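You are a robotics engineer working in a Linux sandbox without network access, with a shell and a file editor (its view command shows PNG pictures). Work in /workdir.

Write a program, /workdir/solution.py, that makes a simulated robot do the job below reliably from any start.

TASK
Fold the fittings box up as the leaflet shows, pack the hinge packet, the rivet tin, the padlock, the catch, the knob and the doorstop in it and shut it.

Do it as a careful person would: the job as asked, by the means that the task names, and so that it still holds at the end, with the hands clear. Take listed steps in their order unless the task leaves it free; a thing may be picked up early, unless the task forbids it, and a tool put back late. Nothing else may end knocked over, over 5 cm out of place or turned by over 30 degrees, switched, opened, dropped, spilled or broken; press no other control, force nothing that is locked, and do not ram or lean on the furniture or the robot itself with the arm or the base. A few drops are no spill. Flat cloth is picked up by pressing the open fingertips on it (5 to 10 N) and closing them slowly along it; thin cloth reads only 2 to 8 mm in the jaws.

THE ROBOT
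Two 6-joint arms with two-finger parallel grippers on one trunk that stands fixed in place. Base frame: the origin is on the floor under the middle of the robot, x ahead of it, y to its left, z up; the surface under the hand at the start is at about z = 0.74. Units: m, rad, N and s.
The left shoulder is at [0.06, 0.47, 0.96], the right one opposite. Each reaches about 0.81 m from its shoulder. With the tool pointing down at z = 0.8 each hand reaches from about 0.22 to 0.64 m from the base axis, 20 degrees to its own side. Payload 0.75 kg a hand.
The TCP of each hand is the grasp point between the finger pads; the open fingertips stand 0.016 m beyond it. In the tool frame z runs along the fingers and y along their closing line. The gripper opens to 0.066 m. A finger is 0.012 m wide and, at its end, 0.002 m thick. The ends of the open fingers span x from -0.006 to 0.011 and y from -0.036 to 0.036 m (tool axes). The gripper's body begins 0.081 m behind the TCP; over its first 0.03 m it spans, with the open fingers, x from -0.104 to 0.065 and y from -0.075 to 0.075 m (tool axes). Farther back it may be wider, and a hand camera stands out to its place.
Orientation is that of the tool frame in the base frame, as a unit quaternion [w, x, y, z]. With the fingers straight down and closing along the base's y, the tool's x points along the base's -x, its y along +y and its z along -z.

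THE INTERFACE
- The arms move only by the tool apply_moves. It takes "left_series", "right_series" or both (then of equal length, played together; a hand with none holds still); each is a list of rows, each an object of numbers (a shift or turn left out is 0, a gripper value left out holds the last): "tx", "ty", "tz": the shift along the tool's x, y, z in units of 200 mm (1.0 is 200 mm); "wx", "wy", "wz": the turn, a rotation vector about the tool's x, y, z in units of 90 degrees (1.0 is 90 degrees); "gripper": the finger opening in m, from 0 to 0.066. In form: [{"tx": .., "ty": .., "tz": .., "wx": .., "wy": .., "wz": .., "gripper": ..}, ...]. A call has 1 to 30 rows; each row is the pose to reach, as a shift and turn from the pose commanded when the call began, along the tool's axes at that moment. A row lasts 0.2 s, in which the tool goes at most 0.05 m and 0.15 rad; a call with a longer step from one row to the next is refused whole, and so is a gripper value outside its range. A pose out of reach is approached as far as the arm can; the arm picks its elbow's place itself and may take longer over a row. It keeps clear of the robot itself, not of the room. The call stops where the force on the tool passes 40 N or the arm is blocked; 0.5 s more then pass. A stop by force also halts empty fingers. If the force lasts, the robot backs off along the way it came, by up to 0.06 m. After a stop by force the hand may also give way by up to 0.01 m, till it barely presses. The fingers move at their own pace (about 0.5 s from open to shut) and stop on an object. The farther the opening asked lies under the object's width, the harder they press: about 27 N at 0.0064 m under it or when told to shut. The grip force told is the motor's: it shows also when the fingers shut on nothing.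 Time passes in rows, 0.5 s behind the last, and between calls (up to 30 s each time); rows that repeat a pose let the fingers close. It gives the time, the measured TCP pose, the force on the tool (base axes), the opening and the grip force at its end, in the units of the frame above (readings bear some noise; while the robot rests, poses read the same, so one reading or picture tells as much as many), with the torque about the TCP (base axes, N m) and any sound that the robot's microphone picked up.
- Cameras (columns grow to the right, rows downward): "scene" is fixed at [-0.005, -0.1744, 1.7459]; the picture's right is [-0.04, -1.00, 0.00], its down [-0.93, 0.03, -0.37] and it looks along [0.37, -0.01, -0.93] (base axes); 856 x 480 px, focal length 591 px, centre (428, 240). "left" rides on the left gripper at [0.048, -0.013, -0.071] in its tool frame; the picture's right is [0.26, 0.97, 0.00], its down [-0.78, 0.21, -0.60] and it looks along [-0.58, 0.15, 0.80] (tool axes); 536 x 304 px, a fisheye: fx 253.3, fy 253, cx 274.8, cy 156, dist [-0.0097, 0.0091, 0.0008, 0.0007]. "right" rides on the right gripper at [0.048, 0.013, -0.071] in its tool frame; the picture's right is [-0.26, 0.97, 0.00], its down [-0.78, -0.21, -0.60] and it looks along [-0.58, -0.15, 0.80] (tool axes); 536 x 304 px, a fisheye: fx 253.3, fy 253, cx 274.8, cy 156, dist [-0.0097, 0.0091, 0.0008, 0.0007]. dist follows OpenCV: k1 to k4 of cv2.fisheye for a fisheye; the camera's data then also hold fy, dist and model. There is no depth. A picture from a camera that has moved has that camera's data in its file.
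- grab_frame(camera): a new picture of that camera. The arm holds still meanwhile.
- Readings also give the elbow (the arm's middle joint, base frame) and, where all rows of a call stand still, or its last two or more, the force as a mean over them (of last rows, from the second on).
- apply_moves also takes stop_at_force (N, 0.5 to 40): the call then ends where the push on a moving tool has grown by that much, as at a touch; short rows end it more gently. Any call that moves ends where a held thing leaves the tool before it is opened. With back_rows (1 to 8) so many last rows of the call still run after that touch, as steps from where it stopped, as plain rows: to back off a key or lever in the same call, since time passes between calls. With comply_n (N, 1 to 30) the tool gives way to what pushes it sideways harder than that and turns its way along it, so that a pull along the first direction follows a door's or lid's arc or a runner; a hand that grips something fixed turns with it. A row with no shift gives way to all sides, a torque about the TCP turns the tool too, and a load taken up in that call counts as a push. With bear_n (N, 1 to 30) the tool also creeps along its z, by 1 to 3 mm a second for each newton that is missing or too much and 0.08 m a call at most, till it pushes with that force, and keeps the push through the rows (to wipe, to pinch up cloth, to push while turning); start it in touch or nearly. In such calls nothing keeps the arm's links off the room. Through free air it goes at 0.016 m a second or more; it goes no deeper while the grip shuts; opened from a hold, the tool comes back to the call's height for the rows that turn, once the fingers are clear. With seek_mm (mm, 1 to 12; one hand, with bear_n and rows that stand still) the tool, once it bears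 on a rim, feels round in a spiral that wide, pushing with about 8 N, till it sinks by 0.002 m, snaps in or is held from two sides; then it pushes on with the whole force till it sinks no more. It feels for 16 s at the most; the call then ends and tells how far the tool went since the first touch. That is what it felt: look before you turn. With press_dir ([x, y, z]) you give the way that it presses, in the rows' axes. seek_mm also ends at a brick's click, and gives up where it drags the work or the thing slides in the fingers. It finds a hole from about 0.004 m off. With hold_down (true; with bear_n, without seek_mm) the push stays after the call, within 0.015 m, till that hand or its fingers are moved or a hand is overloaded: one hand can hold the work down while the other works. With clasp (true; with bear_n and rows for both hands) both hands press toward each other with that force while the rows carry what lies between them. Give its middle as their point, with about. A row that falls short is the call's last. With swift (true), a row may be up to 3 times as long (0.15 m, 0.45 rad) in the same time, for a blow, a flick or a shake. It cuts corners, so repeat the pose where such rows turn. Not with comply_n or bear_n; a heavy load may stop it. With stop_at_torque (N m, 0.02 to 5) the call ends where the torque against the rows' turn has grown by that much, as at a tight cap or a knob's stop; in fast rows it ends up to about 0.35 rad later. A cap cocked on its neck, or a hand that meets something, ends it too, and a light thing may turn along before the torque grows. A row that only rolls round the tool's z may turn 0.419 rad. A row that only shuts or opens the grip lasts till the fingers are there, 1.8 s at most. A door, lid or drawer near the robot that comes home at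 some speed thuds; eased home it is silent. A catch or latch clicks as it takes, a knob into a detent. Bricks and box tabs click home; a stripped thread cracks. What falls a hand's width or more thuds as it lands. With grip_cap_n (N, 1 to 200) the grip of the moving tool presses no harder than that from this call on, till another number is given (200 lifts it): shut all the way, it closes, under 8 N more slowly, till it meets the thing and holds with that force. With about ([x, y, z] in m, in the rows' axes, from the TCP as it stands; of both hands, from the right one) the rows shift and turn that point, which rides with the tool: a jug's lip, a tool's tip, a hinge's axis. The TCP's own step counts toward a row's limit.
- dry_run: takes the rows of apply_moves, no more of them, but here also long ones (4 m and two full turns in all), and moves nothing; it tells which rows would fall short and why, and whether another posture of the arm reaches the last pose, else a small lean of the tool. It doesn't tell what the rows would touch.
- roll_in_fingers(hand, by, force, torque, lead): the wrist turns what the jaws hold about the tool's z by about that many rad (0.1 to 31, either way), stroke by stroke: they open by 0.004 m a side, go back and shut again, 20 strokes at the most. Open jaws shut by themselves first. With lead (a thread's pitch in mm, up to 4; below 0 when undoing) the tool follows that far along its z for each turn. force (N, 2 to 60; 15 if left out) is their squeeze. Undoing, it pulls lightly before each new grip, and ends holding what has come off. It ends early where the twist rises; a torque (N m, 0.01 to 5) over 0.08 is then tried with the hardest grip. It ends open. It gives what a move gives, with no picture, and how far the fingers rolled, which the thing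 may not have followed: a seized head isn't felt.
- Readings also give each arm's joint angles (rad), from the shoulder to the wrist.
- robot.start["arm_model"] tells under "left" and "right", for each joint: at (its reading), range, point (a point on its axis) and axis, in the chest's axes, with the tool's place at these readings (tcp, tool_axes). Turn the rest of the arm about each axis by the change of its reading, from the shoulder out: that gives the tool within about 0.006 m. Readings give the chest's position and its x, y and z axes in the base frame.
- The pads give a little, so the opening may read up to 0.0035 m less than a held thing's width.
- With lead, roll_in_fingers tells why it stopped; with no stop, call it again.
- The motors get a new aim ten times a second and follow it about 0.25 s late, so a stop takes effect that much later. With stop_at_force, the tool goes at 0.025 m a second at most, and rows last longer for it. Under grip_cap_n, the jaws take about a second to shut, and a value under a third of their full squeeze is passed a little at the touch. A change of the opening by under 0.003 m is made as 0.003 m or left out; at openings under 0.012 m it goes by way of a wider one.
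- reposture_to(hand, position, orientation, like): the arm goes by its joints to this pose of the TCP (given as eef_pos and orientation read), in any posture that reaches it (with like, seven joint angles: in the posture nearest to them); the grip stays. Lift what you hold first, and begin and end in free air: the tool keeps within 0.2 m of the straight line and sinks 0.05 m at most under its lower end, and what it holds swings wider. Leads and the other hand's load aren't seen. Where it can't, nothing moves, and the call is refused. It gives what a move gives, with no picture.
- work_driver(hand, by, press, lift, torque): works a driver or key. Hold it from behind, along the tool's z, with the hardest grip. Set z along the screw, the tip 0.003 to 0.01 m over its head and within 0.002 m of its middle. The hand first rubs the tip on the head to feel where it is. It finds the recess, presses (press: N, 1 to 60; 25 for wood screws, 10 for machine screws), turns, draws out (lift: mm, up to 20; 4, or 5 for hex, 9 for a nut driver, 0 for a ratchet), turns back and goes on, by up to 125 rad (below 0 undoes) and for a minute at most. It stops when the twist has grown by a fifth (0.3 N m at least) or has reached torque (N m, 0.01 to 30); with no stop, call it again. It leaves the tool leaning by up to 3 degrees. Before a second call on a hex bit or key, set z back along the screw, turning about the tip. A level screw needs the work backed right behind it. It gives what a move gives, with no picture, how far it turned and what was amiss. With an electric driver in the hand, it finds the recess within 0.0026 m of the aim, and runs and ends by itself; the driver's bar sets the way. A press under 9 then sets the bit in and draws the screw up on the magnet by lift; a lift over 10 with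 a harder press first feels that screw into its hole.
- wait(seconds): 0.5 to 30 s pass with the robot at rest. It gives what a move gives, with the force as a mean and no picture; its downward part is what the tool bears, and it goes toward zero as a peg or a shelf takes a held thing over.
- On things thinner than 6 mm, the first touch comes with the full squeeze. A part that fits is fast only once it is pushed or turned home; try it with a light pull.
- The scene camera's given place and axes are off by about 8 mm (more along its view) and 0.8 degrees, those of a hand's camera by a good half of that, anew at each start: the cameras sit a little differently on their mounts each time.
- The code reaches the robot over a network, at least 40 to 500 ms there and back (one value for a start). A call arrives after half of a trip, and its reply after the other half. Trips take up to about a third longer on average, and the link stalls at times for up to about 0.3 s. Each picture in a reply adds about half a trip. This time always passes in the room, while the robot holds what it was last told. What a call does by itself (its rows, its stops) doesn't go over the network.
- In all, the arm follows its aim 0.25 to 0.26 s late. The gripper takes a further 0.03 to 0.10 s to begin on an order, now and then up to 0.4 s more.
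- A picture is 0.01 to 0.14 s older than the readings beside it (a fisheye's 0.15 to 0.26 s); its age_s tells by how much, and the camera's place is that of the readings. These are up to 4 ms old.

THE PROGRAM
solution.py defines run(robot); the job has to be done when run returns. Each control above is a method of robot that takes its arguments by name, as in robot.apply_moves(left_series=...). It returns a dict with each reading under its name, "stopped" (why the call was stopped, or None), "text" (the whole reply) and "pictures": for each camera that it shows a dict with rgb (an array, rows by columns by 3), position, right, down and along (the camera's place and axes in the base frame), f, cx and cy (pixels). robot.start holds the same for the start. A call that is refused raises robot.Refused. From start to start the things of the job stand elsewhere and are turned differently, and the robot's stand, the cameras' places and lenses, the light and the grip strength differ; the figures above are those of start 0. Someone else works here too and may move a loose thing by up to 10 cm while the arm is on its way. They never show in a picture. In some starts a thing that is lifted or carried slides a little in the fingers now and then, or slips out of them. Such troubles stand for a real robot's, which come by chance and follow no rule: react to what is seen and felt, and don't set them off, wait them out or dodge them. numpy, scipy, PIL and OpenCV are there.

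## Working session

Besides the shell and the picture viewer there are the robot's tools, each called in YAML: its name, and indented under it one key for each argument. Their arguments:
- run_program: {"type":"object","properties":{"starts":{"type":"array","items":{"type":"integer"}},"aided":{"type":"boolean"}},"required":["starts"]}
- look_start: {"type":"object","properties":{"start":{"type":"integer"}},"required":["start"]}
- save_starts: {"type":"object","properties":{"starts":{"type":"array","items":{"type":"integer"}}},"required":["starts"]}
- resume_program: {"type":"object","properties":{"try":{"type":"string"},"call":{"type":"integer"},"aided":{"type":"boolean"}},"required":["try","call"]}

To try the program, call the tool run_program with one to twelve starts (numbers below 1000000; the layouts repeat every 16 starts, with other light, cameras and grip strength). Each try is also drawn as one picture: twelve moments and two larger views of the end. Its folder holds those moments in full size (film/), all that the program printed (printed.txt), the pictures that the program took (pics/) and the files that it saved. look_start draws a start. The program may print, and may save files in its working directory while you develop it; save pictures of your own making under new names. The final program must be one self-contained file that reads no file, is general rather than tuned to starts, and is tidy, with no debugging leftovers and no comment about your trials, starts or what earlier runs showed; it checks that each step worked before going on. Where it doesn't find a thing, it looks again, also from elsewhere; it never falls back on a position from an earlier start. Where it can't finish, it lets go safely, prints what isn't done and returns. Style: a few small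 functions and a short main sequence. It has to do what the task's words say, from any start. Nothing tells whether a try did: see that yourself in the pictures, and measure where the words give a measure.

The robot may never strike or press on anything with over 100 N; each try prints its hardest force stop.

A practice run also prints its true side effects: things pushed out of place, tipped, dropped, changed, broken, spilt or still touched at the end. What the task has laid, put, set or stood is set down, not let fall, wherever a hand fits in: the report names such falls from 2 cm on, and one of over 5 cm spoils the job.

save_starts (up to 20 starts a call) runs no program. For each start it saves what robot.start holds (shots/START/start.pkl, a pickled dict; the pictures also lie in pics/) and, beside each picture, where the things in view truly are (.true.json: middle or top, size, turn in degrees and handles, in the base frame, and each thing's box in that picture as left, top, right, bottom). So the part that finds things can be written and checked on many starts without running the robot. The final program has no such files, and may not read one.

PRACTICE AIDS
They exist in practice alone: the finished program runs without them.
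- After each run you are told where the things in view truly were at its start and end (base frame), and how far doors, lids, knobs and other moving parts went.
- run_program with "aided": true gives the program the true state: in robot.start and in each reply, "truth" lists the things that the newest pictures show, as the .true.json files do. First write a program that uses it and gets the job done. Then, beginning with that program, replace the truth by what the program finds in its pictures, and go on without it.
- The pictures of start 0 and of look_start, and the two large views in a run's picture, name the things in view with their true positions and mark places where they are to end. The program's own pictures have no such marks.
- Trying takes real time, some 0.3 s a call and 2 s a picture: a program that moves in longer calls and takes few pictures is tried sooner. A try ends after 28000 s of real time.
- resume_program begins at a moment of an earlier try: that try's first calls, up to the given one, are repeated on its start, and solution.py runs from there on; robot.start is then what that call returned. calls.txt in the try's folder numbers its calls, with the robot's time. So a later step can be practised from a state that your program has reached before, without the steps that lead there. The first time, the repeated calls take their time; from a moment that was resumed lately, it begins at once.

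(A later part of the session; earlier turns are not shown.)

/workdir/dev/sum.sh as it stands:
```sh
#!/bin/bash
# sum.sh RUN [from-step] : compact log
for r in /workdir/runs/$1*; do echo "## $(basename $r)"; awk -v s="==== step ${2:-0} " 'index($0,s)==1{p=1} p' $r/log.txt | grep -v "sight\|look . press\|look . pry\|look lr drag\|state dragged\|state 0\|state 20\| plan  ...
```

run_program:
  starts: [0,1,2,3,6,8,13,14]
  aided: true

```text
start 0: the program ran to its end; ended at 1555 s after 893 calls; force stops 1, the hardest at 40 N; side effects: none; picture: runs/080_start0/film.png
truly, at the start (base frame, m): fittings box middle [0.391, -0.166, 0.741], turned 159.0 degrees; hinge packet middle [0.306, -0.532, 0.75], turned 62.0 degrees; fittings box inside top [0.391, -0.168, 0.743], turned 159.0 degrees; rivet tin middle [0.555, -0.358, 0.75], turned -12.0 degrees; padlock middle [0.395, -0.462, 0.748], turned -167.0 degrees; catch middle [0.298, 0.192, 0.748], turned 112.0 degrees; knob middle [0.391, 0.18, 0.752], turned -83.0 degrees; doorstop middle [0.576, 0.173, 0.751], turned 49.0 degrees; fittings box right front ear middle [0.313, -0.029, 0.741], turned to -0.0 degrees (shut 90.0, open 0.0); fittings box left lid wing middle [0.425, -0.39, 0.741], turned to 0.0 degrees (shut 90.0, open 0.0); fittings box left back ear middle [0.47, -0.302, 0.741], turned to 0.0 degrees (shut 90.0, open 0.0); fittings box right side middle [0.277, -0.123, 0.741], turned to 0.0 degrees (shut 90.0, open 0.0); fittings box lid middle [0.322, -0.348, 0.741], turned to -0.0 degrees (shut 90.0, open 0.0); fittings box back wall middle [0.356, -0.259, 0.741], turned to -0.0 degrees (shut 90.0, open 0.0); fittings box front wall middle [0.427, -0.073, 0.741],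 turned to -0.0 degrees (shut 90.0, open 0.0); fittings box wall top middle [0.437, -0.046, 0.741], turned to -0.0 degrees (shut 90.0, open 0.0)
truly, at the end (base frame, m): fittings box middle [0.404, 0.033, 0.741], turned 178.0 degrees; hinge packet middle [0.353, 0.013, 0.753], turned 88.0 degrees; fittings box inside top [0.404, 0.031, 0.743], turned 178.0 degrees; rivet tin middle [0.455, 0.0, 0.753], turned 16.0 degrees; padlock middle [0.399, -0.008, 0.751], turned -93.0 degrees; catch middle [0.448, 0.052, 0.751], turned 89.0 degrees; knob middle [0.35, 0.077, 0.755], turned -114.0 degrees; doorstop middle [0.405, 0.067, 0.754], turned -42.0 degrees; electrode cap middle [0.351, 0.545, 0.752], turned -90.0 degrees; blue hose tail middle [0.363, 0.325, 0.773], turned -90.0 degrees; red hose tail middle [0.439, 0.325, 0.773], turned -90.0 degrees; die spring middle [0.326, -0.982, 0.762], turned -90.0 degrees; leaflet middle [0.69, 0.48, 0.873], turned -90.0 degrees; die spring middle [0.406, -0.982, 0.762], turned -90.0 degrees
truly, parts that move: fittings box right front ear turns from 90 (shut) to 0 (open) degrees: -0 at the start, -26.4 to 142.5 on the way, 89.6 at the end; fittings box left lid wing turns from 90 (shut) to 0 (open) degrees: 0 at the start, 0 to 172 on the way, 95.6 at the end; fittings box left back ear turns from 90 (shut) to 0 (open) degrees: 0 at the start, -3.8 to 154.6 on the way, 89.3 at the end; fittings box right side turns from 90 (shut) to 0 (open) degrees: 0 at the start, 0 to 145.8 on the way, 88.8 at the end; fittings box lid turns from 90 (shut) to 0 (open) degrees: -0 at the start, -1.2 to 76.9 on the way, 41.2 at the end; fittings box back wall turns from 90 (shut) to 0 (open) degrees: -0 at the start, -0.4 to 90.5 on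 the way, 50.1 at the end; fittings box front wall turns from 90 (shut) to 0 (open) degrees: -0 at the start, -0 to 91.4 on the way, 89.5 at the end; fittings box wall top turns from 90 (shut) to 0 (open) degrees: -0 at the start, -0.1 to 96.4 on the way, 82.2 at the end
Trouble: stopped in row 3 (right hand): the force on the tool passed its limit at 40 N (the readings are from after the stop); the commanded pose is now the measured one
Trouble: the flap has not gone in
done

start 1: the program ran to its end; ended at 1355 s after 717 calls; force stops 0; side effects: order box roll is still touched; picture: runs/080_start1/film.png
truly, at the start (base frame, m): fittings box middle [0.39, 0.049, 0.741], turned 178.0 degrees; hinge packet middle [0.348, -0.34, 0.75], turned -32.0 degrees; fittings box inside top [0.389, 0.048, 0.743], turned 178.0 degrees; rivet tin middle [0.555, -0.208, 0.75], turned 45.0 degrees; padlock middle [0.691, -0.293, 0.748], turned -155.0 degrees; catch middle [0.415, 0.367, 0.748], turned 116.0 degrees; knob middle [0.294, 0.367, 0.752], turned 133.0 degrees; doorstop middle [0.579, 0.17, 0.751], turned -27.0 degrees; fittings box wall top middle [0.393, 0.178, 0.741], turned to -0.0 degrees (shut 90.0, open 0.0); fittings box inner wall middle [0.394, 0.206, 0.741], turned to -0.0 degrees (shut 90.0, open 0.0); fittings box front wall middle [0.392, 0.149, 0.741], turned to -0.0 degrees (shut 90.0, open 0.0); fittings box right front ear middle [0.27, 0.153, 0.741], turned to -0.0 degrees (shut 90.0, open 0.0); fittings box left front ear middle [0.514, 0.146, 0.741], turned to -0.0 degrees (shut 90.0, open 0.0); fittings box right side middle [0.267, 0.053, 0.741], turned to 0.0 degrees (shut 90.0, open 0.0); die spring middle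 [0.326, -0.882, 0.762], turned -90.0 degrees; fittings box left side middle [0.512, 0.046, 0.741], turned to 0.0 degrees (shut 90.0, open 0.0)
truly, at the end (base frame, m): fittings box middle [0.388, 0.105, 0.741], turned 180.0 degrees; hinge packet middle [0.333, 0.083, 0.753], turned -92.0 degrees; fittings box inside top [0.388, 0.103, 0.743], turned 180.0 degrees; rivet tin middle [0.439, 0.068, 0.753], turned 73.0 degrees; padlock middle [0.383, 0.064, 0.751], turned -91.0 degrees; catch middle [0.435, 0.126, 0.751], turned 88.0 degrees; knob middle [0.335, 0.148, 0.755], turned 162.0 degrees; doorstop middle [0.384, 0.142, 0.754], turned 42.0 degrees; fittings box wall top middle [0.388, 0.176, 0.793], turned to 89.5 degrees (shut 90.0, open 0.0); fittings box front wall middle [0.388, 0.179, 0.767], turned to 89.4 degrees (shut 90.0, open 0.0); fittings box inner wall middle [0.388, 0.172, 0.767], turned to 89.7 degrees (shut 90.0, open 0.0); fittings box lid flap middle [0.388, -0.151, 0.814], turned to 61.2 degrees (shut 90.0, open 0.0); fittings box right side middle [0.291, 0.105, 0.767], turned to 89.2 degrees (shut 90.0, open 0.0); fittings box left side middle [0.485, 0.105, 0.767], turned to 89.2 degrees (shut 90.0, open 0.0); fittings box lid middle [0.388, -0.085, 0.767], turned to 21.9 degrees (shut 90.0, open 0.0); fittings box right lid wing middle [0.298, -0.08, 0.786], turned to 97.9 degrees (shut 90.0, open 0.0)
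truly, parts that move: fittings box wall top turns from 90 (shut) to 0 (open) degrees: -0 at the start, -0 to 97.1 on the way, 89.5 at the end; fittings box inner wall turns from 90 (shut) to 0 (open) degrees: -0 at the start, -0 to 109.5 on the way, 89.7 at the end; fittings box front wall turns from 90 (shut) to 0 (open) degrees: -0 at the start, -0 to 90.9 on the way, 89.4 at the end; fittings box right front ear turns from 90 (shut) to 0 (open) degrees: -0 at the start, -26.6 to 138.9 on the way, 89.6 at the end; fittings box left front ear turns from 90 (shut) to 0 (open) degrees: -0 at the start, -5.4 to 135.3 on the way, 89.6 at the end; fittings box right side turns from 90 (shut) to 0 (open) degrees: 0 at the start, 0 to 145.8 on the way, 89.2 at the end; fittings box left side turns from 90 (shut) to 0 (open) degrees: 0 at the start, 0 to 137.2 on the way, 89.2 at the end; fittings box back wall turns from 90 (shut) to 0 (open) degrees: -0 at the start, -1 to 1.3 on the way, -0 at the end
Trouble: the lid does not stay shut
Trouble: a pose is out of reach
Trouble: the box is not where it was expected
stopped in step 10

start 2: the program ran to its end; ended at 1436 s after 790 calls; force stops 1, the hardest at 40 N; side effects: none; picture: runs/080_start2/film.png
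truly, at the start (base frame, m): fittings box middle [0.434, -0.006, 0.741], turned 171.0 degrees; hinge packet middle [0.415, -0.48, 0.75], turned 177.0 degrees; fittings box inside top [0.433, -0.008, 0.743], turned 171.0 degrees; rivet tin middle [0.328, -0.354, 0.75], turned 100.0 degrees; padlock middle [0.519, -0.403, 0.748], turned 176.0 degrees; catch middle [0.536, 0.209, 0.748], turned -7.0 degrees; knob middle [0.323, 0.276, 0.752], turned 88.0 degrees; doorstop middle [0.472, 0.254, 0.751], turned -100.0 degrees; fittings box lid flap middle [0.39, -0.287, 0.741], turned to 0.0 degrees (shut 90.0, open 0.0); fittings box right front ear middle [0.328, 0.111, 0.741], turned to -0.0 degrees (shut 90.0, open 0.0); fittings box lid middle [0.404, -0.198, 0.741], turned to 0.0 degrees (shut 90.0, open 0.0); fittings box right side middle [0.313, 0.013, 0.741], turned to 0.0 degrees (shut 90.0, open 0.0); fittings box front wall middle [0.449, 0.093, 0.741], turned to -0.0 degrees (shut 90.0, open 0.0); fittings box left lid wing middle [0.514, -0.218, 0.741], turned to 0.0 degrees (shut 90.0, open 0.0); fittings box wall top middle [0.453, 0.121, 0.741], turned to -0.0 degrees (shut 90.0, open 0.0); fittings box inner wall middle [0.457, 0.149, 0.741], turned to -0.0 degrees (shut 90.0, open 0.0)
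truly, at the end (base frame, m): fittings box middle [0.394, 0.02, 0.741], turned 179.0 degrees; fittings box inside top [0.394, 0.018, 0.743], turned 179.0 degrees; water tube middle [0.363, 0.635, 0.783], turned -90.0 degrees; electrode cap middle [0.351, 0.545, 0.752], turned -90.0 degrees; flat hinge middle [0.331, 0.835, 0.759], turned -90.0 degrees; tabbed flap middle [0.201, 0.835, 0.764], turned -90.0 degrees; blue hose tail middle [0.363, 0.325, 0.773], turned -90.0 degrees; red hose tail middle [0.439, 0.325, 0.773], turned -90.0 degrees; die spring middle [0.326, -0.982, 0.762], turned -90.0 degrees; leaflet middle [0.69, 0.48, 0.873], turned -90.0 degrees; die spring middle [0.406, -0.982, 0.762], turned -90.0 degrees
truly, parts that move: fittings box lid flap turns from 90 (shut) to 0 (open) degrees: 0 at the start, 0 to 110.5 on the way, 84.9 at the end; fittings box right front ear turns from 90 (shut) to 0 (open) degrees: -0 at the start, -38 to 142.3 on the way, 89.6 at the end; fittings box lid turns from 90 (shut) to 0 (open) degrees: 0 at the start, -6.7 to 94.8 on the way, 94.8 at the end; fittings box right side turns from 90 (shut) to 0 (open) degrees: 0 at the start, 0 to 149.2 on the way, 89.7 at the end; fittings box front wall turns from 90 (shut) to 0 (open) degrees: -0 at the start, -0.1 to 90.6 on the way, 89.4 at the end; fittings box left lid wing turns from 90 (shut) to 0 (open) degrees: 0 at the start, 0 to 172 on the way, 98.7 at the end; fittings box wall top turns from 90 (shut) to 0 (open) degrees: -0 at the start, -0.1 to 96.9 on the way, 89.6 at the end; fittings box inner wall turns from 90 (shut) to 0 (open) degrees: -0 at the start, -0 to 108.7 on the way, 89.6 at the end
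Trouble: stopped in row 3 (right hand): the force on the tool passed its limit at 40 N (the readings are from after the stop); the commanded pose is now the measured one
done

start 3: the program ran to its end; ended at 1276 s after 732 calls; force stops 0; side effects: none; picture: runs/080_start3/film.png
truly, at the start (base frame, m): fittings box middle [0.431, 0.046, 0.741], turned 175.0 degrees; hinge packet middle [0.342, -0.304, 0.75], turned -164.0 degrees; fittings box inside top [0.431, 0.045, 0.743], turned 175.0 degrees; rivet tin middle [0.45, -0.361, 0.75], turned 37.0 degrees; padlock middle [0.686, -0.288, 0.748], turned 63.0 degrees; catch middle [0.304, 0.286, 0.748], turned -53.0 degrees; knob middle [0.542, 0.375, 0.752], turned 35.0 degrees; doorstop middle [0.468, 0.294, 0.751], turned -63.0 degrees; fittings box right front ear middle [0.318, 0.157, 0.741], turned to -0.0 degrees (shut 90.0, open 0.0); fittings box inner wall middle [0.445, 0.203, 0.741], turned to -0.0 degrees (shut 90.0, open 0.0); fittings box wall top middle [0.442, 0.174, 0.741], turned to -0.0 degrees (shut 90.0, open 0.0); fittings box front wall middle [0.44, 0.146, 0.741], turned to -0.0 degrees (shut 90.0, open 0.0); fittings box right lid wing middle [0.302, -0.14, 0.741], turned to 0.0 degrees (shut 90.0, open 0.0); fittings box lid middle [0.413, -0.147, 0.741], turned to 0.0 degrees (shut 90.0, open 0.0); fittings box right back ear middle [0.3, -0.041, 0.741], turned to 0.0 degrees (shut 90.0, open 0.0); fittings box right side middle [0.309, 0.058, 0.741], turned to 0.0 degrees (shut 90.0, open 0.0)
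truly, at the end (base frame, m): fittings box middle [0.407, 0.028, 0.741], turned 177.0 degrees; hinge packet middle [0.355, 0.017, 0.753], turned 88.0 degrees; fittings box inside top [0.407, 0.026, 0.743], turned 177.0 degrees; rivet tin middle [0.457, -0.003, 0.753], turned 61.0 degrees; padlock middle [0.407, 0.018, 0.751], turned 89.0 degrees; catch middle [0.468, 0.056, 0.751], turned -94.0 degrees; knob middle [0.362, 0.074, 0.755], turned 43.0 degrees; doorstop middle [0.411, 0.07, 0.754], turned -155.0 degrees; electrode cap middle [0.351, 0.695, 0.752], turned -90.0 degrees; blue hose tail middle [0.363, 0.475, 0.773], turned -90.0 degrees; water tube middle [0.363, 0.785, 0.783], turned -90.0 degrees; red hose tail middle [0.439, 0.475, 0.773], turned -90.0 degrees; die spring middle [0.326, -0.832, 0.762], turned -90.0 degrees; die spring middle [0.406, -0.832, 0.762], turned -90.0 degrees; leaflet middle [0.689, 0.63, 0.873], turned -90.0 degrees
truly, parts that move: fittings box right front ear turns from 90 (shut) to 0 (open) degrees: -0 at the start, -33.4 to 137.2 on the way, 89.6 at the end; fittings box inner wall turns from 90 (shut) to 0 (open) degrees: -0 at the start, -0 to 109.2 on the way, 94.2 at the end; fittings box wall top turns from 90 (shut) to 0 (open) degrees: -0 at the start, -0.1 to 92.8 on the way, 85 at the end; fittings box front wall turns from 90 (shut) to 0 (open) degrees: -0 at the start, -0.1 to 90.9 on the way, 89.5 at the end; fittings box right lid wing turns from 90 (shut) to 0 (open) degrees: 0 at the start, 0 to 172 on the way, 96.8 at the end; fittings box lid turns from 90 (shut) to 0 (open) degrees: 0 at the start, -2.7 to 73 on the way, 38.9 at the end; fittings box right back ear turns from 90 (shut) to 0 (open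) degrees: 0 at the start, -33.3 to 151.2 on the way, 88.8 at the end; fittings box right side turns from 90 (shut) to 0 (open) degrees: 0 at the start, 0 to 148.1 on the way, 88.9 at the end
Trouble: the padlock is not in the fingers
done

start 6: the program ran to its end; ended at 1724 s after 945 calls; force stops 5, the hardest at 40 N; side effects: none; picture: runs/080_start6/film.png
truly, at the start (base frame, m): fittings box middle [0.421, -0.152, 0.741], turned 150.0 degrees; hinge packet middle [0.376, -0.529, 0.75], turned -164.0 degrees; fittings box inside top [0.421, -0.154, 0.743], turned 150.0 degrees; rivet tin middle [0.27, -0.492, 0.75], turned -15.0 degrees; padlock middle [0.498, -0.443, 0.748], turned 114.0 degrees; catch middle [0.552, 0.046, 0.748], turned -85.0 degrees; knob middle [0.461, 0.134, 0.752], turned -98.0 degrees; doorstop middle [0.619, 0.208, 0.751], turned -13.0 degrees; fittings box right front ear middle [0.365, -0.005, 0.741], turned to -0.0 degrees (shut 90.0, open 0.0); fittings box right side middle [0.315, -0.092, 0.741], turned to 0.0 degrees (shut 90.0, open 0.0); fittings box left lid wing middle [0.42, -0.379, 0.741], turned to 0.0 degrees (shut 90.0, open 0.0); fittings box wall top middle [0.485, -0.041, 0.741], turned to -0.0 degrees (shut 90.0, open 0.0); fittings box front wall middle [0.471, -0.066, 0.741], turned to -0.0 degrees (shut 90.0, open 0.0); fittings box inner wall middle [0.5, -0.016, 0.741], turned to -0.0 degrees (shut 90.0, open 0.0); fittings box lid middle [0.325, -0.321, 0.741], turned to -0.0 degrees (shut 90.0, open 0.0); fittings box left back ear middle [0.478, -0.299, 0.741], turned to 0.0 degrees (shut 90.0, open 0.0)
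truly, at the end (base frame, m): fittings box middle [0.403, 0.025, 0.754], turned 177.0 degrees; fittings box inside top [0.403, 0.024, 0.755], turned 177.0 degrees; fittings box wall top middle [0.407, 0.104, 0.792], turned to 94.2 degrees (shut 90.0, open 0.0); fittings box front wall middle [0.407, 0.103, 0.767], turned to 89.4 degrees (shut 90.0, open 0.0); fittings box inner wall middle [0.407, 0.096, 0.767], turned to 86.2 degrees (shut 90.0, open 0.0); fittings box lid flap middle [0.406, 0.092, 0.766], turned to 83.2 degrees (shut 90.0, open 0.0); fittings box lid middle [0.403, 0.026, 0.802], turned to 95.0 degrees (shut 90.0, open 0.0); fittings box right lid wing middle [0.314, 0.03, 0.782], turned to 96.9 degrees (shut 90.0, open 0.0); fittings box left lid wing middle [0.493, 0.021, 0.782], turned to 96.9 degrees (shut 90.0, open 0.0); fittings box right side middle [0.307, 0.034, 0.779], turned to 89.7 degrees (shut 90.0, open 0.0); fittings box left side middle [0.5, 0.025, 0.779], turned to 89.7 degrees (shut 90.0, open 0.0); fittings box back wall middle [0.4, -0.044, 0.791], turned to 87.7 degrees (shut 90.0, open 0.0); red hose tail middle [0.439, 0.325, 0.773], turned -90.0 degrees; blue hose tail middle [0.363, 0.325, 0.773], turned -90.0 degrees; leaflet middle [0.726, -0.076, 0.873], turned -91.0 degrees; leaflet middle [0.69, 0.48, 0.873], turned -90.0 degrees
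truly, parts that move: fittings box right front ear turns from 90 (shut) to 0 (open) degrees: -0 at the start, -38.4 to 142.4 on the way, 89.6 at the end; fittings box right side turns from 90 (shut) to 0 (open) degrees: 0 at the start, 0 to 149.3 on the way, 89.7 at the end; fittings box left lid wing turns from 90 (shut) to 0 (open) degrees: 0 at the start, 0 to 172 on the way, 96.9 at the end; fittings box wall top turns from 90 (shut) to 0 (open) degrees: -0 at the start, -0.2 to 96.9 on the way, 94.2 at the end; fittings box front wall turns from 90 (shut) to 0 (open) degrees: -0 at the start, -0.1 to 91.2 on the way, 89.4 at the end; fittings box inner wall turns from 90 (shut) to 0 (open) degrees: -0 at the start, -0.3 to 109.5 on the way, 86.2 at the end; fittings box lid turns from 90 (shut) to 0 (open) degrees: -0 at the start, -0.4 to 95 on the way, 95 at the end; fittings box left back ear turns from 90 (shut) to 0 (open) degrees: 0 at the start, -4.9 to 153 on the way, 90.2 at the end
Trouble: stopped in row 4 (right hand): the force on the tool passed its limit at 40 N (the readings are from after the stop); the commanded pose is now the measured one
Trouble: stopped in row 5 (right hand): the force on the tool passed its limit at 40 N (the readings are from after the stop); the commanded pose is now the measured one
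Trouble: stopped in row 3 (right hand): the force on the tool passed its limit at 40 N (the readings are from after the stop); the commanded pose is now the measured one
Trouble: stopped in row 3 (right hand): the force on the tool passed its limit at 40 N (the readings are from after the stop); the commanded pose is now the measured one
Trouble: the flap has not gone in
Trouble: the lid does not stay shut
Trouble: stopped in row 1 (left hand): the force on the tool passed its limit at 40 N (the readings are from after the stop) (hand on the other arm); the commanded pose is now the measured one
stopped in step 10

start 8: the program ran to its end; ended at 1399 s after 766 calls; force stops 1, the hardest at 40 N; side effects: none; picture: runs/080_start8/film.png
truly, at the start (base frame, m): fittings box middle [0.349, -0.024, 0.741], turned 153.0 degrees; hinge packet middle [0.308, -0.38, 0.75], turned 151.0 degrees; fittings box inside top [0.349, -0.025, 0.743], turned 153.0 degrees; rivet tin middle [0.501, -0.356, 0.75], turned 149.0 degrees; padlock middle [0.422, -0.358, 0.748], turned 8.0 degrees; catch middle [0.25, 0.198, 0.748], turned 0.0 degrees; knob middle [0.633, 0.281, 0.752], turned -103.0 degrees; doorstop middle [0.295, 0.284, 0.751], turned 34.0 degrees; fittings box front wall middle [0.395, 0.065, 0.741], turned to -0.0 degrees (shut 90.0, open 0.0); fittings box wall top middle [0.408, 0.091, 0.741], turned to -0.0 degrees (shut 90.0, open 0.0); fittings box right front ear middle [0.286, 0.121, 0.741], turned to -0.0 degrees (shut 90.0, open 0.0); fittings box inner wall middle [0.421, 0.116, 0.741], turned to -0.0 degrees (shut 90.0, open 0.0); fittings box right side middle [0.241, 0.032, 0.741], turned to 0.0 degrees (shut 90.0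, open 0.0); fittings box left front ear middle [0.504, 0.01, 0.741], turned to -0.0 degrees (shut 90.0, open 0.0); fittings box lid middle [0.261, -0.197, 0.741], turned to -0.0 degrees (shut 90.0, open 0.0); fittings box back wall middle [0.304, -0.113, 0.741], turned to -0.0 degrees (shut 90.0, open 0.0)
truly, at the end (base frame, m): fittings box inside top [0.397, 0.016, 0.743], turned 180.0 degrees; water tube middle [0.313, 0.685, 0.783], turned -90.0 degrees; electrode cap middle [0.301, 0.595, 0.752], turned -90.0 degrees; blue hose tail middle [0.313, 0.375, 0.773], turned -90.0 degrees; red hose tail middle [0.389, 0.375, 0.773], turned -90.0 degrees; tabbed flap middle [0.151, 0.885, 0.764], turned -90.0 degrees; leaflet middle [0.643, 0.537, 0.873], turned -89.0 degrees; die spring middle [0.276, -0.932, 0.762], turned -90.0 degrees; die spring middle [0.356, -0.932, 0.762], turned -90.0 degrees
truly, parts that move: fittings box front wall turns from 90 (shut) to 0 (open) degrees: -0 at the start, -0.1 to 90.9 on the way, 89.4 at the end; fittings box wall top turns from 90 (shut) to 0 (open) degrees: -0 at the start, -0 to 97.5 on the way, 88.9 at the end; fittings box right front ear turns from 90 (shut) to 0 (open) degrees: -0 at the start, -35.9 to 138.5 on the way, 89.6 at the end; fittings box inner wall turns from 90 (shut) to 0 (open) degrees: -0 at the start, -0 to 104.5 on the way, 90.3 at the end; fittings box right side turns from 90 (shut) to 0 (open) degrees: 0 at the start, 0 to 148.7 on the way, 89.7 at the end; fittings box left front ear turns from 90 (shut) to 0 (open) degrees: -0 at the start, -10.6 to 136.8 on the way, 89.6 at the end; fittings box lid turns from 90 (shut) to 0 (open) degrees: -0 at the start, -0.7 to 94.5 on the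 way, 94.5 at the end; fittings box back wall turns from 90 (shut) to 0 (open) degrees: -0 at the start, -0.9 to 90.5 on the way, 87.7 at the end
Trouble: stopped in row 3 (left hand): the force on the tool passed its limit at 40 N (the readings are from after the stop); the commanded pose is now the measured one
Trouble: stopped in row 3 (right hand): the held thing left the tool; the commanded pose is now the measured one
done

start 13: the program ran to its end; ended at 588 s after 296 calls; force stops 3, the hardest at 40 N; side effects: order box is still touched; picture: runs/080_start13/film.png
truly, at the start (base frame, m): fittings box middle [0.465, 0.047, 0.741], turned 154.0 degrees; hinge packet middle [0.313, -0.274, 0.75], turned 65.0 degrees; fittings box inside top [0.464, 0.046, 0.743], turned 154.0 degrees; rivet tin middle [0.401, -0.31, 0.75], turned -42.0 degrees; padlock middle [0.566, -0.293, 0.748], turned 99.0 degrees; catch middle [0.581, 0.265, 0.748], turned 164.0 degrees; knob middle [0.407, 0.276, 0.752], turned -38.0 degrees; doorstop middle [0.377, 0.337, 0.751], turned -168.0 degrees; fittings box lid middle [0.38, -0.128, 0.741], turned to 0.0 degrees (shut 90.0, open 0.0); fittings box right lid wing middle [0.278, -0.082, 0.741], turned to 0.0 degrees (shut 90.0, open 0.0); fittings box lid flap middle [0.341, -0.209, 0.741], turned to 0.0 degrees (shut 90.0, open 0.0); fittings box back wall middle [0.421, -0.043, 0.741], turned to -0.0 degrees (shut 90.0, open 0.0); fittings box right back ear middle [0.312, 0.011, 0.741], turned to 0.0 degrees (shut 90.0, open 0.0); fittings box right side middle [0.354, 0.1, 0.741], turned to 0.0 degrees (shut 90.0, open 0.0); fittings box left lid wing middle [0.479, -0.179, 0.741],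 turned to 0.0 degrees (shut 90.0, open 0.0); fittings box right front ear middle [0.398, 0.19, 0.741], turned to -0.0 degrees (shut 90.0, open 0.0)
truly, at the end (base frame, m): fittings box middle [0.419, 0.067, 0.741], turned 179.0 degrees; hinge packet middle [0.308, -0.383, 0.75], turned 88.0 degrees; fittings box inside top [0.419, 0.065, 0.743], turned 179.0 degrees; rivet tin middle [0.37, -0.371, 0.75], turned -41.0 degrees; padlock middle [0.566, -0.293, 0.748], turned 99.0 degrees; catch middle [0.581, 0.265, 0.748], turned 164.0 degrees; knob middle [0.438, 0.339, 0.752], turned -38.0 degrees; doorstop middle [0.377, 0.337, 0.751], turned -168.0 degrees; fittings box right side middle [0.297, 0.068, 0.742], turned to 1.3 degrees (shut 90.0, open 0.0); fittings box right front ear middle [0.298, 0.168, 0.742], turned to 0.3 degrees (shut 90.0, open 0.0); fittings box back wall middle [0.418, -0.033, 0.741], turned to -0.0 degrees (shut 90.0, open 0.0); fittings box left side middle [0.519, 0.065, 0.767], turned to 82.3 degrees (shut 90.0, open 0.0); fittings box front wall middle [0.42, 0.166, 0.742], turned to 0.5 degrees (shut 90.0, open 0.0); fittings box right back ear middle [0.296, -0.031, 0.742], turned to 0.5 degrees (shut 90.0, open 0.0); fittings box left back ear middle [0.518, -0.034, 0.767], turned to -0.6 degrees (shut 90.0, open 0.0); fittings box wall top middle [0.42, 0.195, 0.742], turned to 0.2 degrees (shut 90.0, open 0.0)
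truly, parts that move: fittings box lid turns from 90 (shut) to 0 (open) degrees: 0 at the start, -0.1 to 0.1 on the way, 0.1 at the end; fittings box right lid wing turns from 90 (shut) to 0 (open) degrees: 0 at the start, 0 to 0.4 on the way, 0.3 at the end; fittings box lid flap turns from 90 (shut) to 0 (open) degrees: 0 at the start, 0 to 0.2 on the way, 0.2 at the end; fittings box back wall turns from 90 (shut) to 0 (open) degrees: -0 at the start, -0.1 to 0.1 on the way, -0 at the end; fittings box right back ear turns from 90 (shut) to 0 (open) degrees: 0 at the start, 0 to 0.5 on the way, 0.5 at the end; fittings box right side turns from 90 (shut) to 0 (open) degrees: 0 at the start, 0 to 1.3 on the way, 1.3 at the end; fittings box left lid wing turns from 90 (shut) to 0 (open) degrees: 0 at the start, 0 to 0.3 on the way, 0.3 at the end; fittings box right front ear turns from 90 (shut) to 0 (open) degrees: -0 at the start, -0 to 0.3 on the way, 0.3 at the end
Trouble: stopped in row 2 (left hand): the force on the tool passed its limit at 40 N (the readings are from after the stop); the commanded pose is now the measured one
Trouble: stopped in row 2 (right hand): the force on the tool passed its limit at 40 N (the readings are from after the stop); the commanded pose is now the measured one
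Trouble: stopped in row 3 (right hand): the force on the tool passed its limit at 40 N (the readings are from after the stop); the commanded pose is now the measured one
stopped in step 2

start 14: the program ran to its end; ended at 17 s after 11 calls; force stops 0; side effects: none; picture: runs/080_start14/film.png
truly, at the start (base frame, m): fittings box middle [0.395, 0.195, 0.741], turned 176.0 degrees; hinge packet middle [0.345, -0.236, 0.75], turned 68.0 degrees; fittings box inside top [0.394, 0.194, 0.743], turned 176.0 degrees; rivet tin middle [0.484, -0.2, 0.75], turned 120.0 degrees; padlock middle [0.596, -0.213, 0.748], turned 25.0 degrees; catch middle [0.484, 0.433, 0.748], turned 68.0 degrees; knob middle [0.593, 0.377, 0.752], turned 85.0 degrees; doorstop middle [0.396, 0.446, 0.751], turned -69.0 degrees; fittings box lid middle [0.383, 0.002, 0.741], turned to 0.0 degrees (shut 90.0, open 0.0); fittings box lid flap middle [0.377, -0.088, 0.741], turned to 0.0 degrees (shut 90.0, open 0.0); fittings box right lid wing middle [0.271, 0.005, 0.741], turned to 0.0 degrees (shut 90.0, open 0.0); fittings box back wall middle [0.388, 0.096, 0.741], turned to -0.0 degrees (shut 90.0, open 0.0); fittings box left lid wing middle [0.494, -0.008, 0.741], turned to 0.0 degrees (shut 90.0, open 0.0); fittings box right back ear middle [0.267, 0.104, 0.741], turned to 0.0 degrees (shut 90.0, open 0.0); fittings box front wall middle [0.401, 0.295, 0.741], turned to -0.0 degrees (shut 90.0, open 0.0); fittings box wall top middle [0.402, 0.324, 0.741], turned to -0.0 degrees (shut 90.0, open 0.0)
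truly, at the end (base frame, m): fittings box middle [0.395, 0.195, 0.741], turned 176.0 degrees; hinge packet middle [0.345, -0.236, 0.75], turned 68.0 degrees; fittings box inside top [0.394, 0.194, 0.743], turned 176.0 degrees; rivet tin middle [0.484, -0.2, 0.75], turned 120.0 degrees; padlock middle [0.596, -0.213, 0.748], turned 25.0 degrees; catch middle [0.484, 0.433, 0.748], turned 68.0 degrees; knob middle [0.593, 0.377, 0.752], turned 85.0 degrees; doorstop middle [0.396, 0.446, 0.751], turned -69.0 degrees; blue hose tail middle [0.313, 0.525, 0.773], turned -90.0 degrees; red hose tail middle [0.389, 0.525, 0.773], turned -90.0 degrees; electrode cap middle [0.301, 0.745, 0.752], turned -90.0 degrees; die spring middle [0.276, -0.782, 0.762], turned -90.0 degrees; die spring middle [0.356, -0.782, 0.762], turned -90.0 degrees; water tube middle [0.313, 0.835, 0.783], turned -90.0 degrees; leaflet middle [0.64, 0.68, 0.873], turned -90.0 degrees; fittings box inner wall middle [0.404, 0.352, 0.741], turned to -0.0 degrees (shut 90.0, open 0.0)
truly, parts that move: fittings box lid turns from 90 (shut) to 0 (open) degrees: 0 at the start, 0 to 0 on the way, 0 at the end; fittings box lid flap turns from 90 (shut) to 0 (open) degrees: 0 at the start, 0 to 0 on the way, 0 at the end; fittings box right lid wing turns from 90 (shut) to 0 (open) degrees: 0 at the start, 0 to 0 on the way, 0 at the end; fittings box back wall turns from 90 (shut) to 0 (open) degrees: -0 at the start, -0 to -0 on the way, -0 at the end; fittings box left lid wing turns from 90 (shut) to 0 (open) degrees: 0 at the start, 0 to 0 on the way, 0 at the end; fittings box right back ear turns from 90 (shut) to 0 (open) degrees: 0 at the start, 0 to 0 on the way, 0 at the end; fittings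 box front wall turns from 90 (shut) to 0 (open) degrees: -0 at the start, -0 to -0 on the way, -0 at the end; fittings box wall top turns from 90 (shut) to 0 (open) degrees: -0 at the start, -0 to -0 on the way, -0 at the end
Trouble: the box is not in sight
Trouble: the box is not in sight
Trouble: the box is not in sight
stopped in step 0
```

```bash
cd /workdir; dev/sum.sh 080_start2 6 190; dev/sum.sh 080_start14 0 190; grep "====" runs/080_start3/log.txt
```

```text
## 080_start2
==== step 6 call 363 t681 cpu39 19:48 the wings and the flap
403 t746 state pried [405  92  -1] T=83 I=96 nbe=-18 fw=39 l[ -30 -181    6]e[-2  2  0]w41F26 r[  93 -202   35]e[-5 -4  6]w66F24
413 t760 state bent [406  91  -2] T=83 I=96 nbe=-18 fw=172 l[ -29 -181    6]e[-2  2 -1]w40F22 r[  54 -199   15]e[ 0 -2 -1]w29F23
419 t768 look lr bend 0.43 [404  91  -1] [-2.1  0.4  0.8] fw=96/99
   force 437 right [-24. -16.  17.] pry
441 t804 state pried [405  96  -2] T=83 I=96 nbe=-18 fw=99 nw=36 l[  33 -181    6]e[-1  6 -1]w39F27 r[ -91 -203   31]e[2 2 2]w66F16
449 t816 state bent [406  96  -1] T=83 I=96 nbe=-18 fw=99 nw=172 l[  30 -183    6]e[1 5 0]w40F26 r[ -49 -205   14]e[ 3 -3  0]w31F18
455 t822 look lr bend 0.56 [406  96  -1] [-0.1 -0.1 -0.2] nbe=-4/-18 nw=98/98
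   !! 472 stopped in row 3 (right hand): the force on the tool passed its limit at 40 N (the readings are from after the stop); the commanded pose is now the measured one
472 t852 FAILED stopped in row 3 (right hand): the force on the tool passed its limit at 40 N (the readings are from after the stop); the commanded pose is now the measured one ['fold_lid_pa
481 t871 look S attempt 0.46 [405  93  -2] [ 2.1 -2.1 -0.4] nbe=-5/-18
490 t893 look S inspect 0.46 [403  96  -2] [0.2 0.6 0.1] P=0/0
521 t948 state pried [401  99  -1] T=83 I=96 P=35 nbe=-18 fw=99 nw=98 l[   0 -167    6]e[ 0  2 -1]w40F25 r[   6 -267   30]e[4 3 2]w66F18
530 t962 state bent [400 100  -1] T=83 I=96 P=110 nbe=-18 fw=99 nw=98 l[   1 -168    6]e[0 3 0]w40F25 r[   7 -231   43]e[2 2 3]w51F6
535 t966 look lr bend 0.47 [401  99  -1] [ 0.8 -0.9  0.4] P=62/62 nbe=-5/-18
==== step 7 call 535 t966 cpu51 19:53 the back ears
581 t1041 look r fold_ear 0.46 [385   7   0] [-0.6 -0.5  0.9] I=100/94 nbe=-7/-17
584 t1055 state bent [386   8  -1] T=85 I=94 P=62 nbe=145 fw=99 nw=98 l[ 0 63 58]e[-1 -1 -1]w40F16 r[-72 -27  24]e[1 2 1]w12F5
588 t1059 look lr fold_ear 0.47 [386   8  -1] [ 0.1  0.3 -0. ] I=100/94 nbe=85/86
593 t1067 look r fold_ear 0.47 [388  10   0] [1.8 1.8 0.9] I=100/94 fbe=0/-0
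596 t1081 state bent [386   8  -1] T=85 I=94 P=62 fbe=155 nbe=86 fw=99 nw=98 l[ 0 64 58]e[-1 -1 -1]w40F17 r[ 79 -21  28]e[4 3 5]w12F18
600 t1085 look lr fold_ear 0.47 [387   8  -1] [ 1.1 -0.1  0.3] T=80/85 I=100/94 fbe=92/92
==== step 8 call 600 t1085 cpu57 19:55 the back wall
603 t1091 look r lift_lid 0.43 [385   3  -1] [-1.  -5.3  0.1] T=80/85 I=100/94 P=68/62
607 t1102 state lifted [386   8  -1] L=12 P=54 fbe=92 nbe=86 fw=99 nw=98 l[ 0 64 57]e[-1  0 -1]w40F19 r[   5 -156  191]e[ 1 -3  0]w2F13
613 t1108 look lr lift_lid 0.48 [387   9  -1] [ 2.4  2.1 -0.3] T=80/87 I=100/92 B=21/-0 L=-3/-0
617 t1118 look r raise_lid 0.49 [383   4   0] [-0.7 -4.1  1. ] T=80/88 I=100/92 B=23/-0
619 t1124 state raised [385   9   0] B=82 L=10 P=62 fbe=92 nbe=86 fw=99 nw=98 l[ 1 62 57]e[-2 -1 -1]w40F18 r[  1 -80 168]e[ 2 -2  1]w40F12
624 t1132 look lr crease_back 0.54 [387  10  -1] [ 1.9  1.4 -0.7] T=80/88 I=100/92 B=39/83 L=-0/0
==== step 9 call 625 t1135 cpu59 19:56 packing
630 t1146 look S pack_all 0.41 [389  12  -1] [ 4.   2.7 -0.8] T=80/88 I=100/91 P=68/62
635 t1154 item hinge packet [ 416 -480  740   -3] 0.95 [0.5 0.5 0.  0. ]
656 t1192 item rivet tin [ 328 -354  740    0] 0.94 [0.  0.5 0.  0. ]
674 t1224 item padlock [ 529 -402  740  177] 0.83 [-2.   1.8  0.   1. ]
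691 t1261 item catch [538 340 740   2] 0.90 [-1.  -2.5  0.   2. ]
709 t1293 item knob [292 343 740   0] 0.89 [0.5 0.  0.  0. ]
726 t1324 item doorstop [559 281 740   0] 0.96 [-1. -2.  0.  0.]
==== step 10 call 741 t1347 cpu64 19:59 shutting the lid
752 t1362 look r raise_lid 0.63 [385  14  -1] [ 0.6  0.7 -0.2] T=80/88 I=100/91 B=36/37
754 t1368 state raised [388  18   2] B=37 L=19 P=62 fbe=91 nbe=86 fw=99 nw=98 l[ 0 63 57]e[-1  2 -1]w40F20 r[-10 -76 169]e[-2  1  2]w40F11
760 t1375 look l tuck_flap 0.47 [394  18  -1] [ 0.7 -1.2 -0.1] T=80/90 I=100/90 B=90/90 L=61/61 P=39/36
764 t1382 look l tuck_flap 0.44 [385  20  -1] [-8.5  1.2 -0. ] T=80/90 I=100/90 L=52/60 P=43/36
770 t1391 state backed [394  23  -1] B=90 L=53 P=53 fbe=91 nbe=86 fw=99 nw=98 l[ -6  50 141]e[ 0  0 -1]w31F10 r[ -9 -84  43]e[ 1 -2  1]w66F8
772 t1394 state 118 [394  22  -1] B=84 L=68 P=110 fbe=91 nbe=86 fw=99 nw=98 l[ -3  35 103]e[ 3 -3  4]w31F13 r[ -5 -84  44]e[ 5 -4  2]w66F7
774 t1397 state 78 [394  20  -1] B=86 L=80 P=109 fbe=91 nbe=86 fw=99 nw=97 l[-4 44 69]e[ 2 -2  2]w32F7 r[ -4 -82  45]e[ 6 -4  3]w66F6
778 t1401 look l tuck_flap 0.50 [394  20  -1] [ 0.5 -0.5 -0.3] T=80/90 I=100/90 L=78/80 P=89/93
781 t1413 state home [394  20  -2] B=89 L=94 P=86 fbe=91 nbe=86 fw=99 nw=97 l[ 5 59 47]e[ 1  6 -7]w0F15 r[ -2 -83  46]e[ 6 -4  4]w66F3
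786 t1422 look lr press_lid 0.56 [394  21  -2] [-0.2  1.2 -0.6] T=80/90 I=100/90 L=93/95 P=85/85 nbe=80/86
==== step 11 call 786 t1422 cpu66 20:01 end
## 080_start14
==== step 0 call 0 t0 cpu0 19:36 finding the box
==== step 0 call 0 t0 cpu0 19:36 finding the box
==== step 1 call 30 t82 cpu10 19:38 making room
==== step 2 call 134 t278 cpu26 19:41 the side walls
==== step 3 call 193 t375 cpu29 19:42 the front ears
==== step 4 call 238 t462 cpu33 19:44 the front wall
==== step 5 call 309 t573 cpu39 19:46 locking the front wall
==== step 6 call 339 t618 cpu40 19:47 the wings and the flap
==== step 7 call 453 t787 cpu46 19:51 the back ears
==== step 8 call 527 t920 cpu52 19:53 the back wall
==== step 9 call 551 t966 cpu54 19:54 packing
==== step 10 call 684 t1189 cpu63 19:58 shutting the lid
==== step 11 call 728 t1261 cpu67 19:59 end
```

```bash
cd /workdir && for s in 0 1 3; do dev/sum.sh 080_start$s/ 8 200 2>/dev/null || true; done; dev/sum.sh 080_start0 8 200
```

```text
## calls.txt
## ck0.pkl
## ck1.pkl
## ck10.pkl
## ck11.pkl
## ck2.pkl
## ck3.pkl
## ck4.pkl
## ck5.pkl
## ck6.pkl
## ck7.pkl
## ck8.pkl
## ck9.pkl
## film
## film.png
## log.txt
## pics
## printed.txt
## solution.py
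## views.pkl
## calls.txt
## ck0.pkl
## ck1.pkl
## ck10.pkl
## ck2.pkl
## ck3.pkl
## ck4.pkl
## ck5.pkl
## ck6.pkl
## ck7.pkl
## ck8.pkl
## ck9.pkl
## film
## film.png
## log.txt
## pics
## printed.txt
## solution.py
## views.pkl
## calls.txt
## ck0.pkl
## ck1.pkl
## ck10.pkl
## ck11.pkl
## ck2.pkl
## ck3.pkl
## ck4.pkl
## ck5.pkl
## ck6.pkl
## ck7.pkl
## ck8.pkl
## ck9.pkl
## film
## film.png
## log.txt
## pics
## printed.txt
## solution.py
## views.pkl
## 080_start0
==== step 8 call 658 t1121 cpu59 19:57 the back wall
663 t1128 look r lift_lid 0.39 [386   8  -1] [ 1.3 -3.1 -0.1] P=69/64
667 t1139 state lifted [385  11  -1] T=81 I=98 L=14 P=51 fbe=91 nbe=85 fw=98 nw=97 l[ 0 64 57]e[-1  0 -1]w40F19 r[   2 -149  188]e[-3  1 -3]w2F15
673 t1144 look lr lift_lid 0.49 [387  10  -1] [ 2.4 -0.7  0.3] B=22/-0 L=-1/-0
676 t1152 look r raise_lid 0.37 [385  11   0] [0.3 0.  0.6] B=22/-0 P=67/60
678 t1158 state raised [385  12   0] T=81 I=98 L=9 P=60 fbe=91 nbe=85 fw=98 nw=97 l[ 1 63 57]e[-1  0 -1]w40F19 r[  1 -75 166]e[ 1 -1 -1]w40F13
683 t1166 look lr crease_back 0.54 [387  11   0] [ 2.5 -1.  -0.4] B=41/-0 L=-1/0
==== step 9 call 684 t1169 cpu61 19:58 packing
689 t1180 look S pack_all 0.49 [386  10   0] [ 1.1 -1.8 -0.3]
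693 t1189 item hinge packet [ 527 -473  740   44] 0.94 [4. 0. 0. 1.]
711 t1223 item rivet tin [ 558 -358  740    0] 0.96 [ 3.5 -0.5  0.   0. ]
731 t1254 item padlock [ 624 -473  740  182] 0.81 [ 3.5 -0.2  0.   1. ]
749 t1292 item catch [298 375 740 135] 0.91 [-1. -2.  0.  1.]
765 t1318 item knob [285 326 740   0] 0.87 [-1.  -2.5  0.   0. ]
782 t1345 item doorstop [650 190 740   0] 0.97 [0.5 1.  0.  0. ]
==== step 10 call 796 t1367 cpu65 20:01 shutting the lid
806 t1380 look r raise_lid 0.62 [388  13   0] [2.6 0.8 0.6] B=40/39
808 t1385 state raised [392  18   2] T=81 I=98 B=39 L=32 P=65 fbe=91 nbe=85 fw=98 nw=97 l[-2 63 57]e[ 1  5 -1]w41F21 r[ -8 -77 169]e[0 1 2]w40F12
814 t1392 look l tuck_flap 0.44 [397  16   0] [ 0.6 -2.1 -0.1] B=90/90 L=60/60 P=50/49
819 t1399 look l tuck_flap 0.45 [385  17   0] [-10.6  -0.8  -0.4] B=96/90 L=52/61 P=50/49
824 t1406 state backed [397  22   0] T=82 I=97 B=90 L=49 P=68 fbe=91 nbe=90 fw=98 nw=97 l[-10  50 139]e[-2  2  0]w31F8 r[-12 -83  42]e[ 0  0 -1]w66F5
826 t1409 state 118 [407  11  -2] T=82 I=97 B=84 L=66 P=79 fbe=91 nbe=90 fw=98 nw=97 l[-10  53 106]e[9 7 8]w31F20 r[ -9 -85  39]e[ 11 -11  -3]w66F6
828 t1412 state 78 [410   5  -3] T=82 I=97 B=86 L=77 P=81 fbe=91 nbe=90 fw=98 nw=96 l[-10  66  78]e[13  9 11]w31F21 r[ -7 -83  38]e[ 15 -15  -4]w66F9
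832 t1416 look l tuck_flap 0.43 [401  19  -1] [-0.7 -1.6  0.3] B=94/74 L=57/44 P=110/62
832 t1416 FAILED the flap has not gone in ['shut:1704'] l[-15 117 115]e[-1  0  4]w31F12 r[-12 -92  36]e[ 4 -9 -6]w66F3
841 t1433 look S attempt 0.47 [398  18  -1] [-3.5 -3.3  0.4] B=108/50 L=77/41 P=109/62
850 t1456 look S inspect 0.41 [403  21  -1] [ 0.7 -0.3  0.2] B=49/50 L=83/41 P=105/62
850 t1456 look S inspect 0.47 [403  20  -1] [ 1.1 -0.6  0.4] L=41/41 P=101/62
850 t1456 look S inspect 0.47 [403  20  -1] [ 1.1 -0.6  0.4] B=50/50 P=101/62
860 t1487 look r raise_lid 0.49 [378  13  -1] [-23.6  -9.1   0.3] B=45/50 P=107/62
862 t1493 state raised [402  22  -1] T=82 I=97 B=50 L=45 P=62 fbe=90 nbe=86 fw=96 nw=96 l[ 1 64 57]e[ 0  1 -1]w39F16 r[-23 -83 166]e[ 0  0 -1]w40F11
867 t1499 look l tuck_flap 0.46 [403  20  -2] [-0.7 -2.1  0.1] B=88/84 L=63/67 P=24/48
870 t1506 look l tuck_flap 0.35 [402  19  -2] [-1.9 -2.6  0. ] L=65/67 P=29/48
873 t1512 state backed [405  23  -2] T=82 I=97 B=86 L=57 P=65 fbe=90 nbe=89 fw=96 nw=95 l[  2  66 112]e[ 1  1 -4]w31F5 r[ -3 -84  42]e[ 0 -1  0]w66F13
875 t1515 state 118 [405  23  -3] T=82 I=97 B=82 L=54 P=129 fbe=90 nbe=89 fw=96 nw=95 l[  2  33 104]e[ 2 -4  6]w31F13 r[  1 -86  41]e[ 3 -3 -2]w66F13
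877 t1517 state 78 [405  30  -2] T=82 I=97 B=78 L=44 P=69 fbe=90 nbe=89 fw=96 nw=95 l[-8 27 68]e[-9 -8  1]w31F5 r[ -4 -89  41]e[-1  0 -1]w66F10
881 t1521 look l tuck_flap 0.42 [403  29  -2] [-1.6 -1.6 -0. ] B=89/72 L=77/44 P=90/69
884 t1533 state home [405  31  -2] T=82 I=97 B=71 L=44 P=69 fbe=89 nbe=88 fw=96 nw=95 l[-7 56 42]e[ -9   5 -12]w0F13 r[  0 -94  39]e[ 3 -4 -3]w66F5
889 t1542 look lr press_lid 0.35 [403  33  -2] [-1.1 -0.4  0.1] B=92/50 L=86/41 P=87/69
==== step 11 call 889 t1542 cpu83 20:05 end
```

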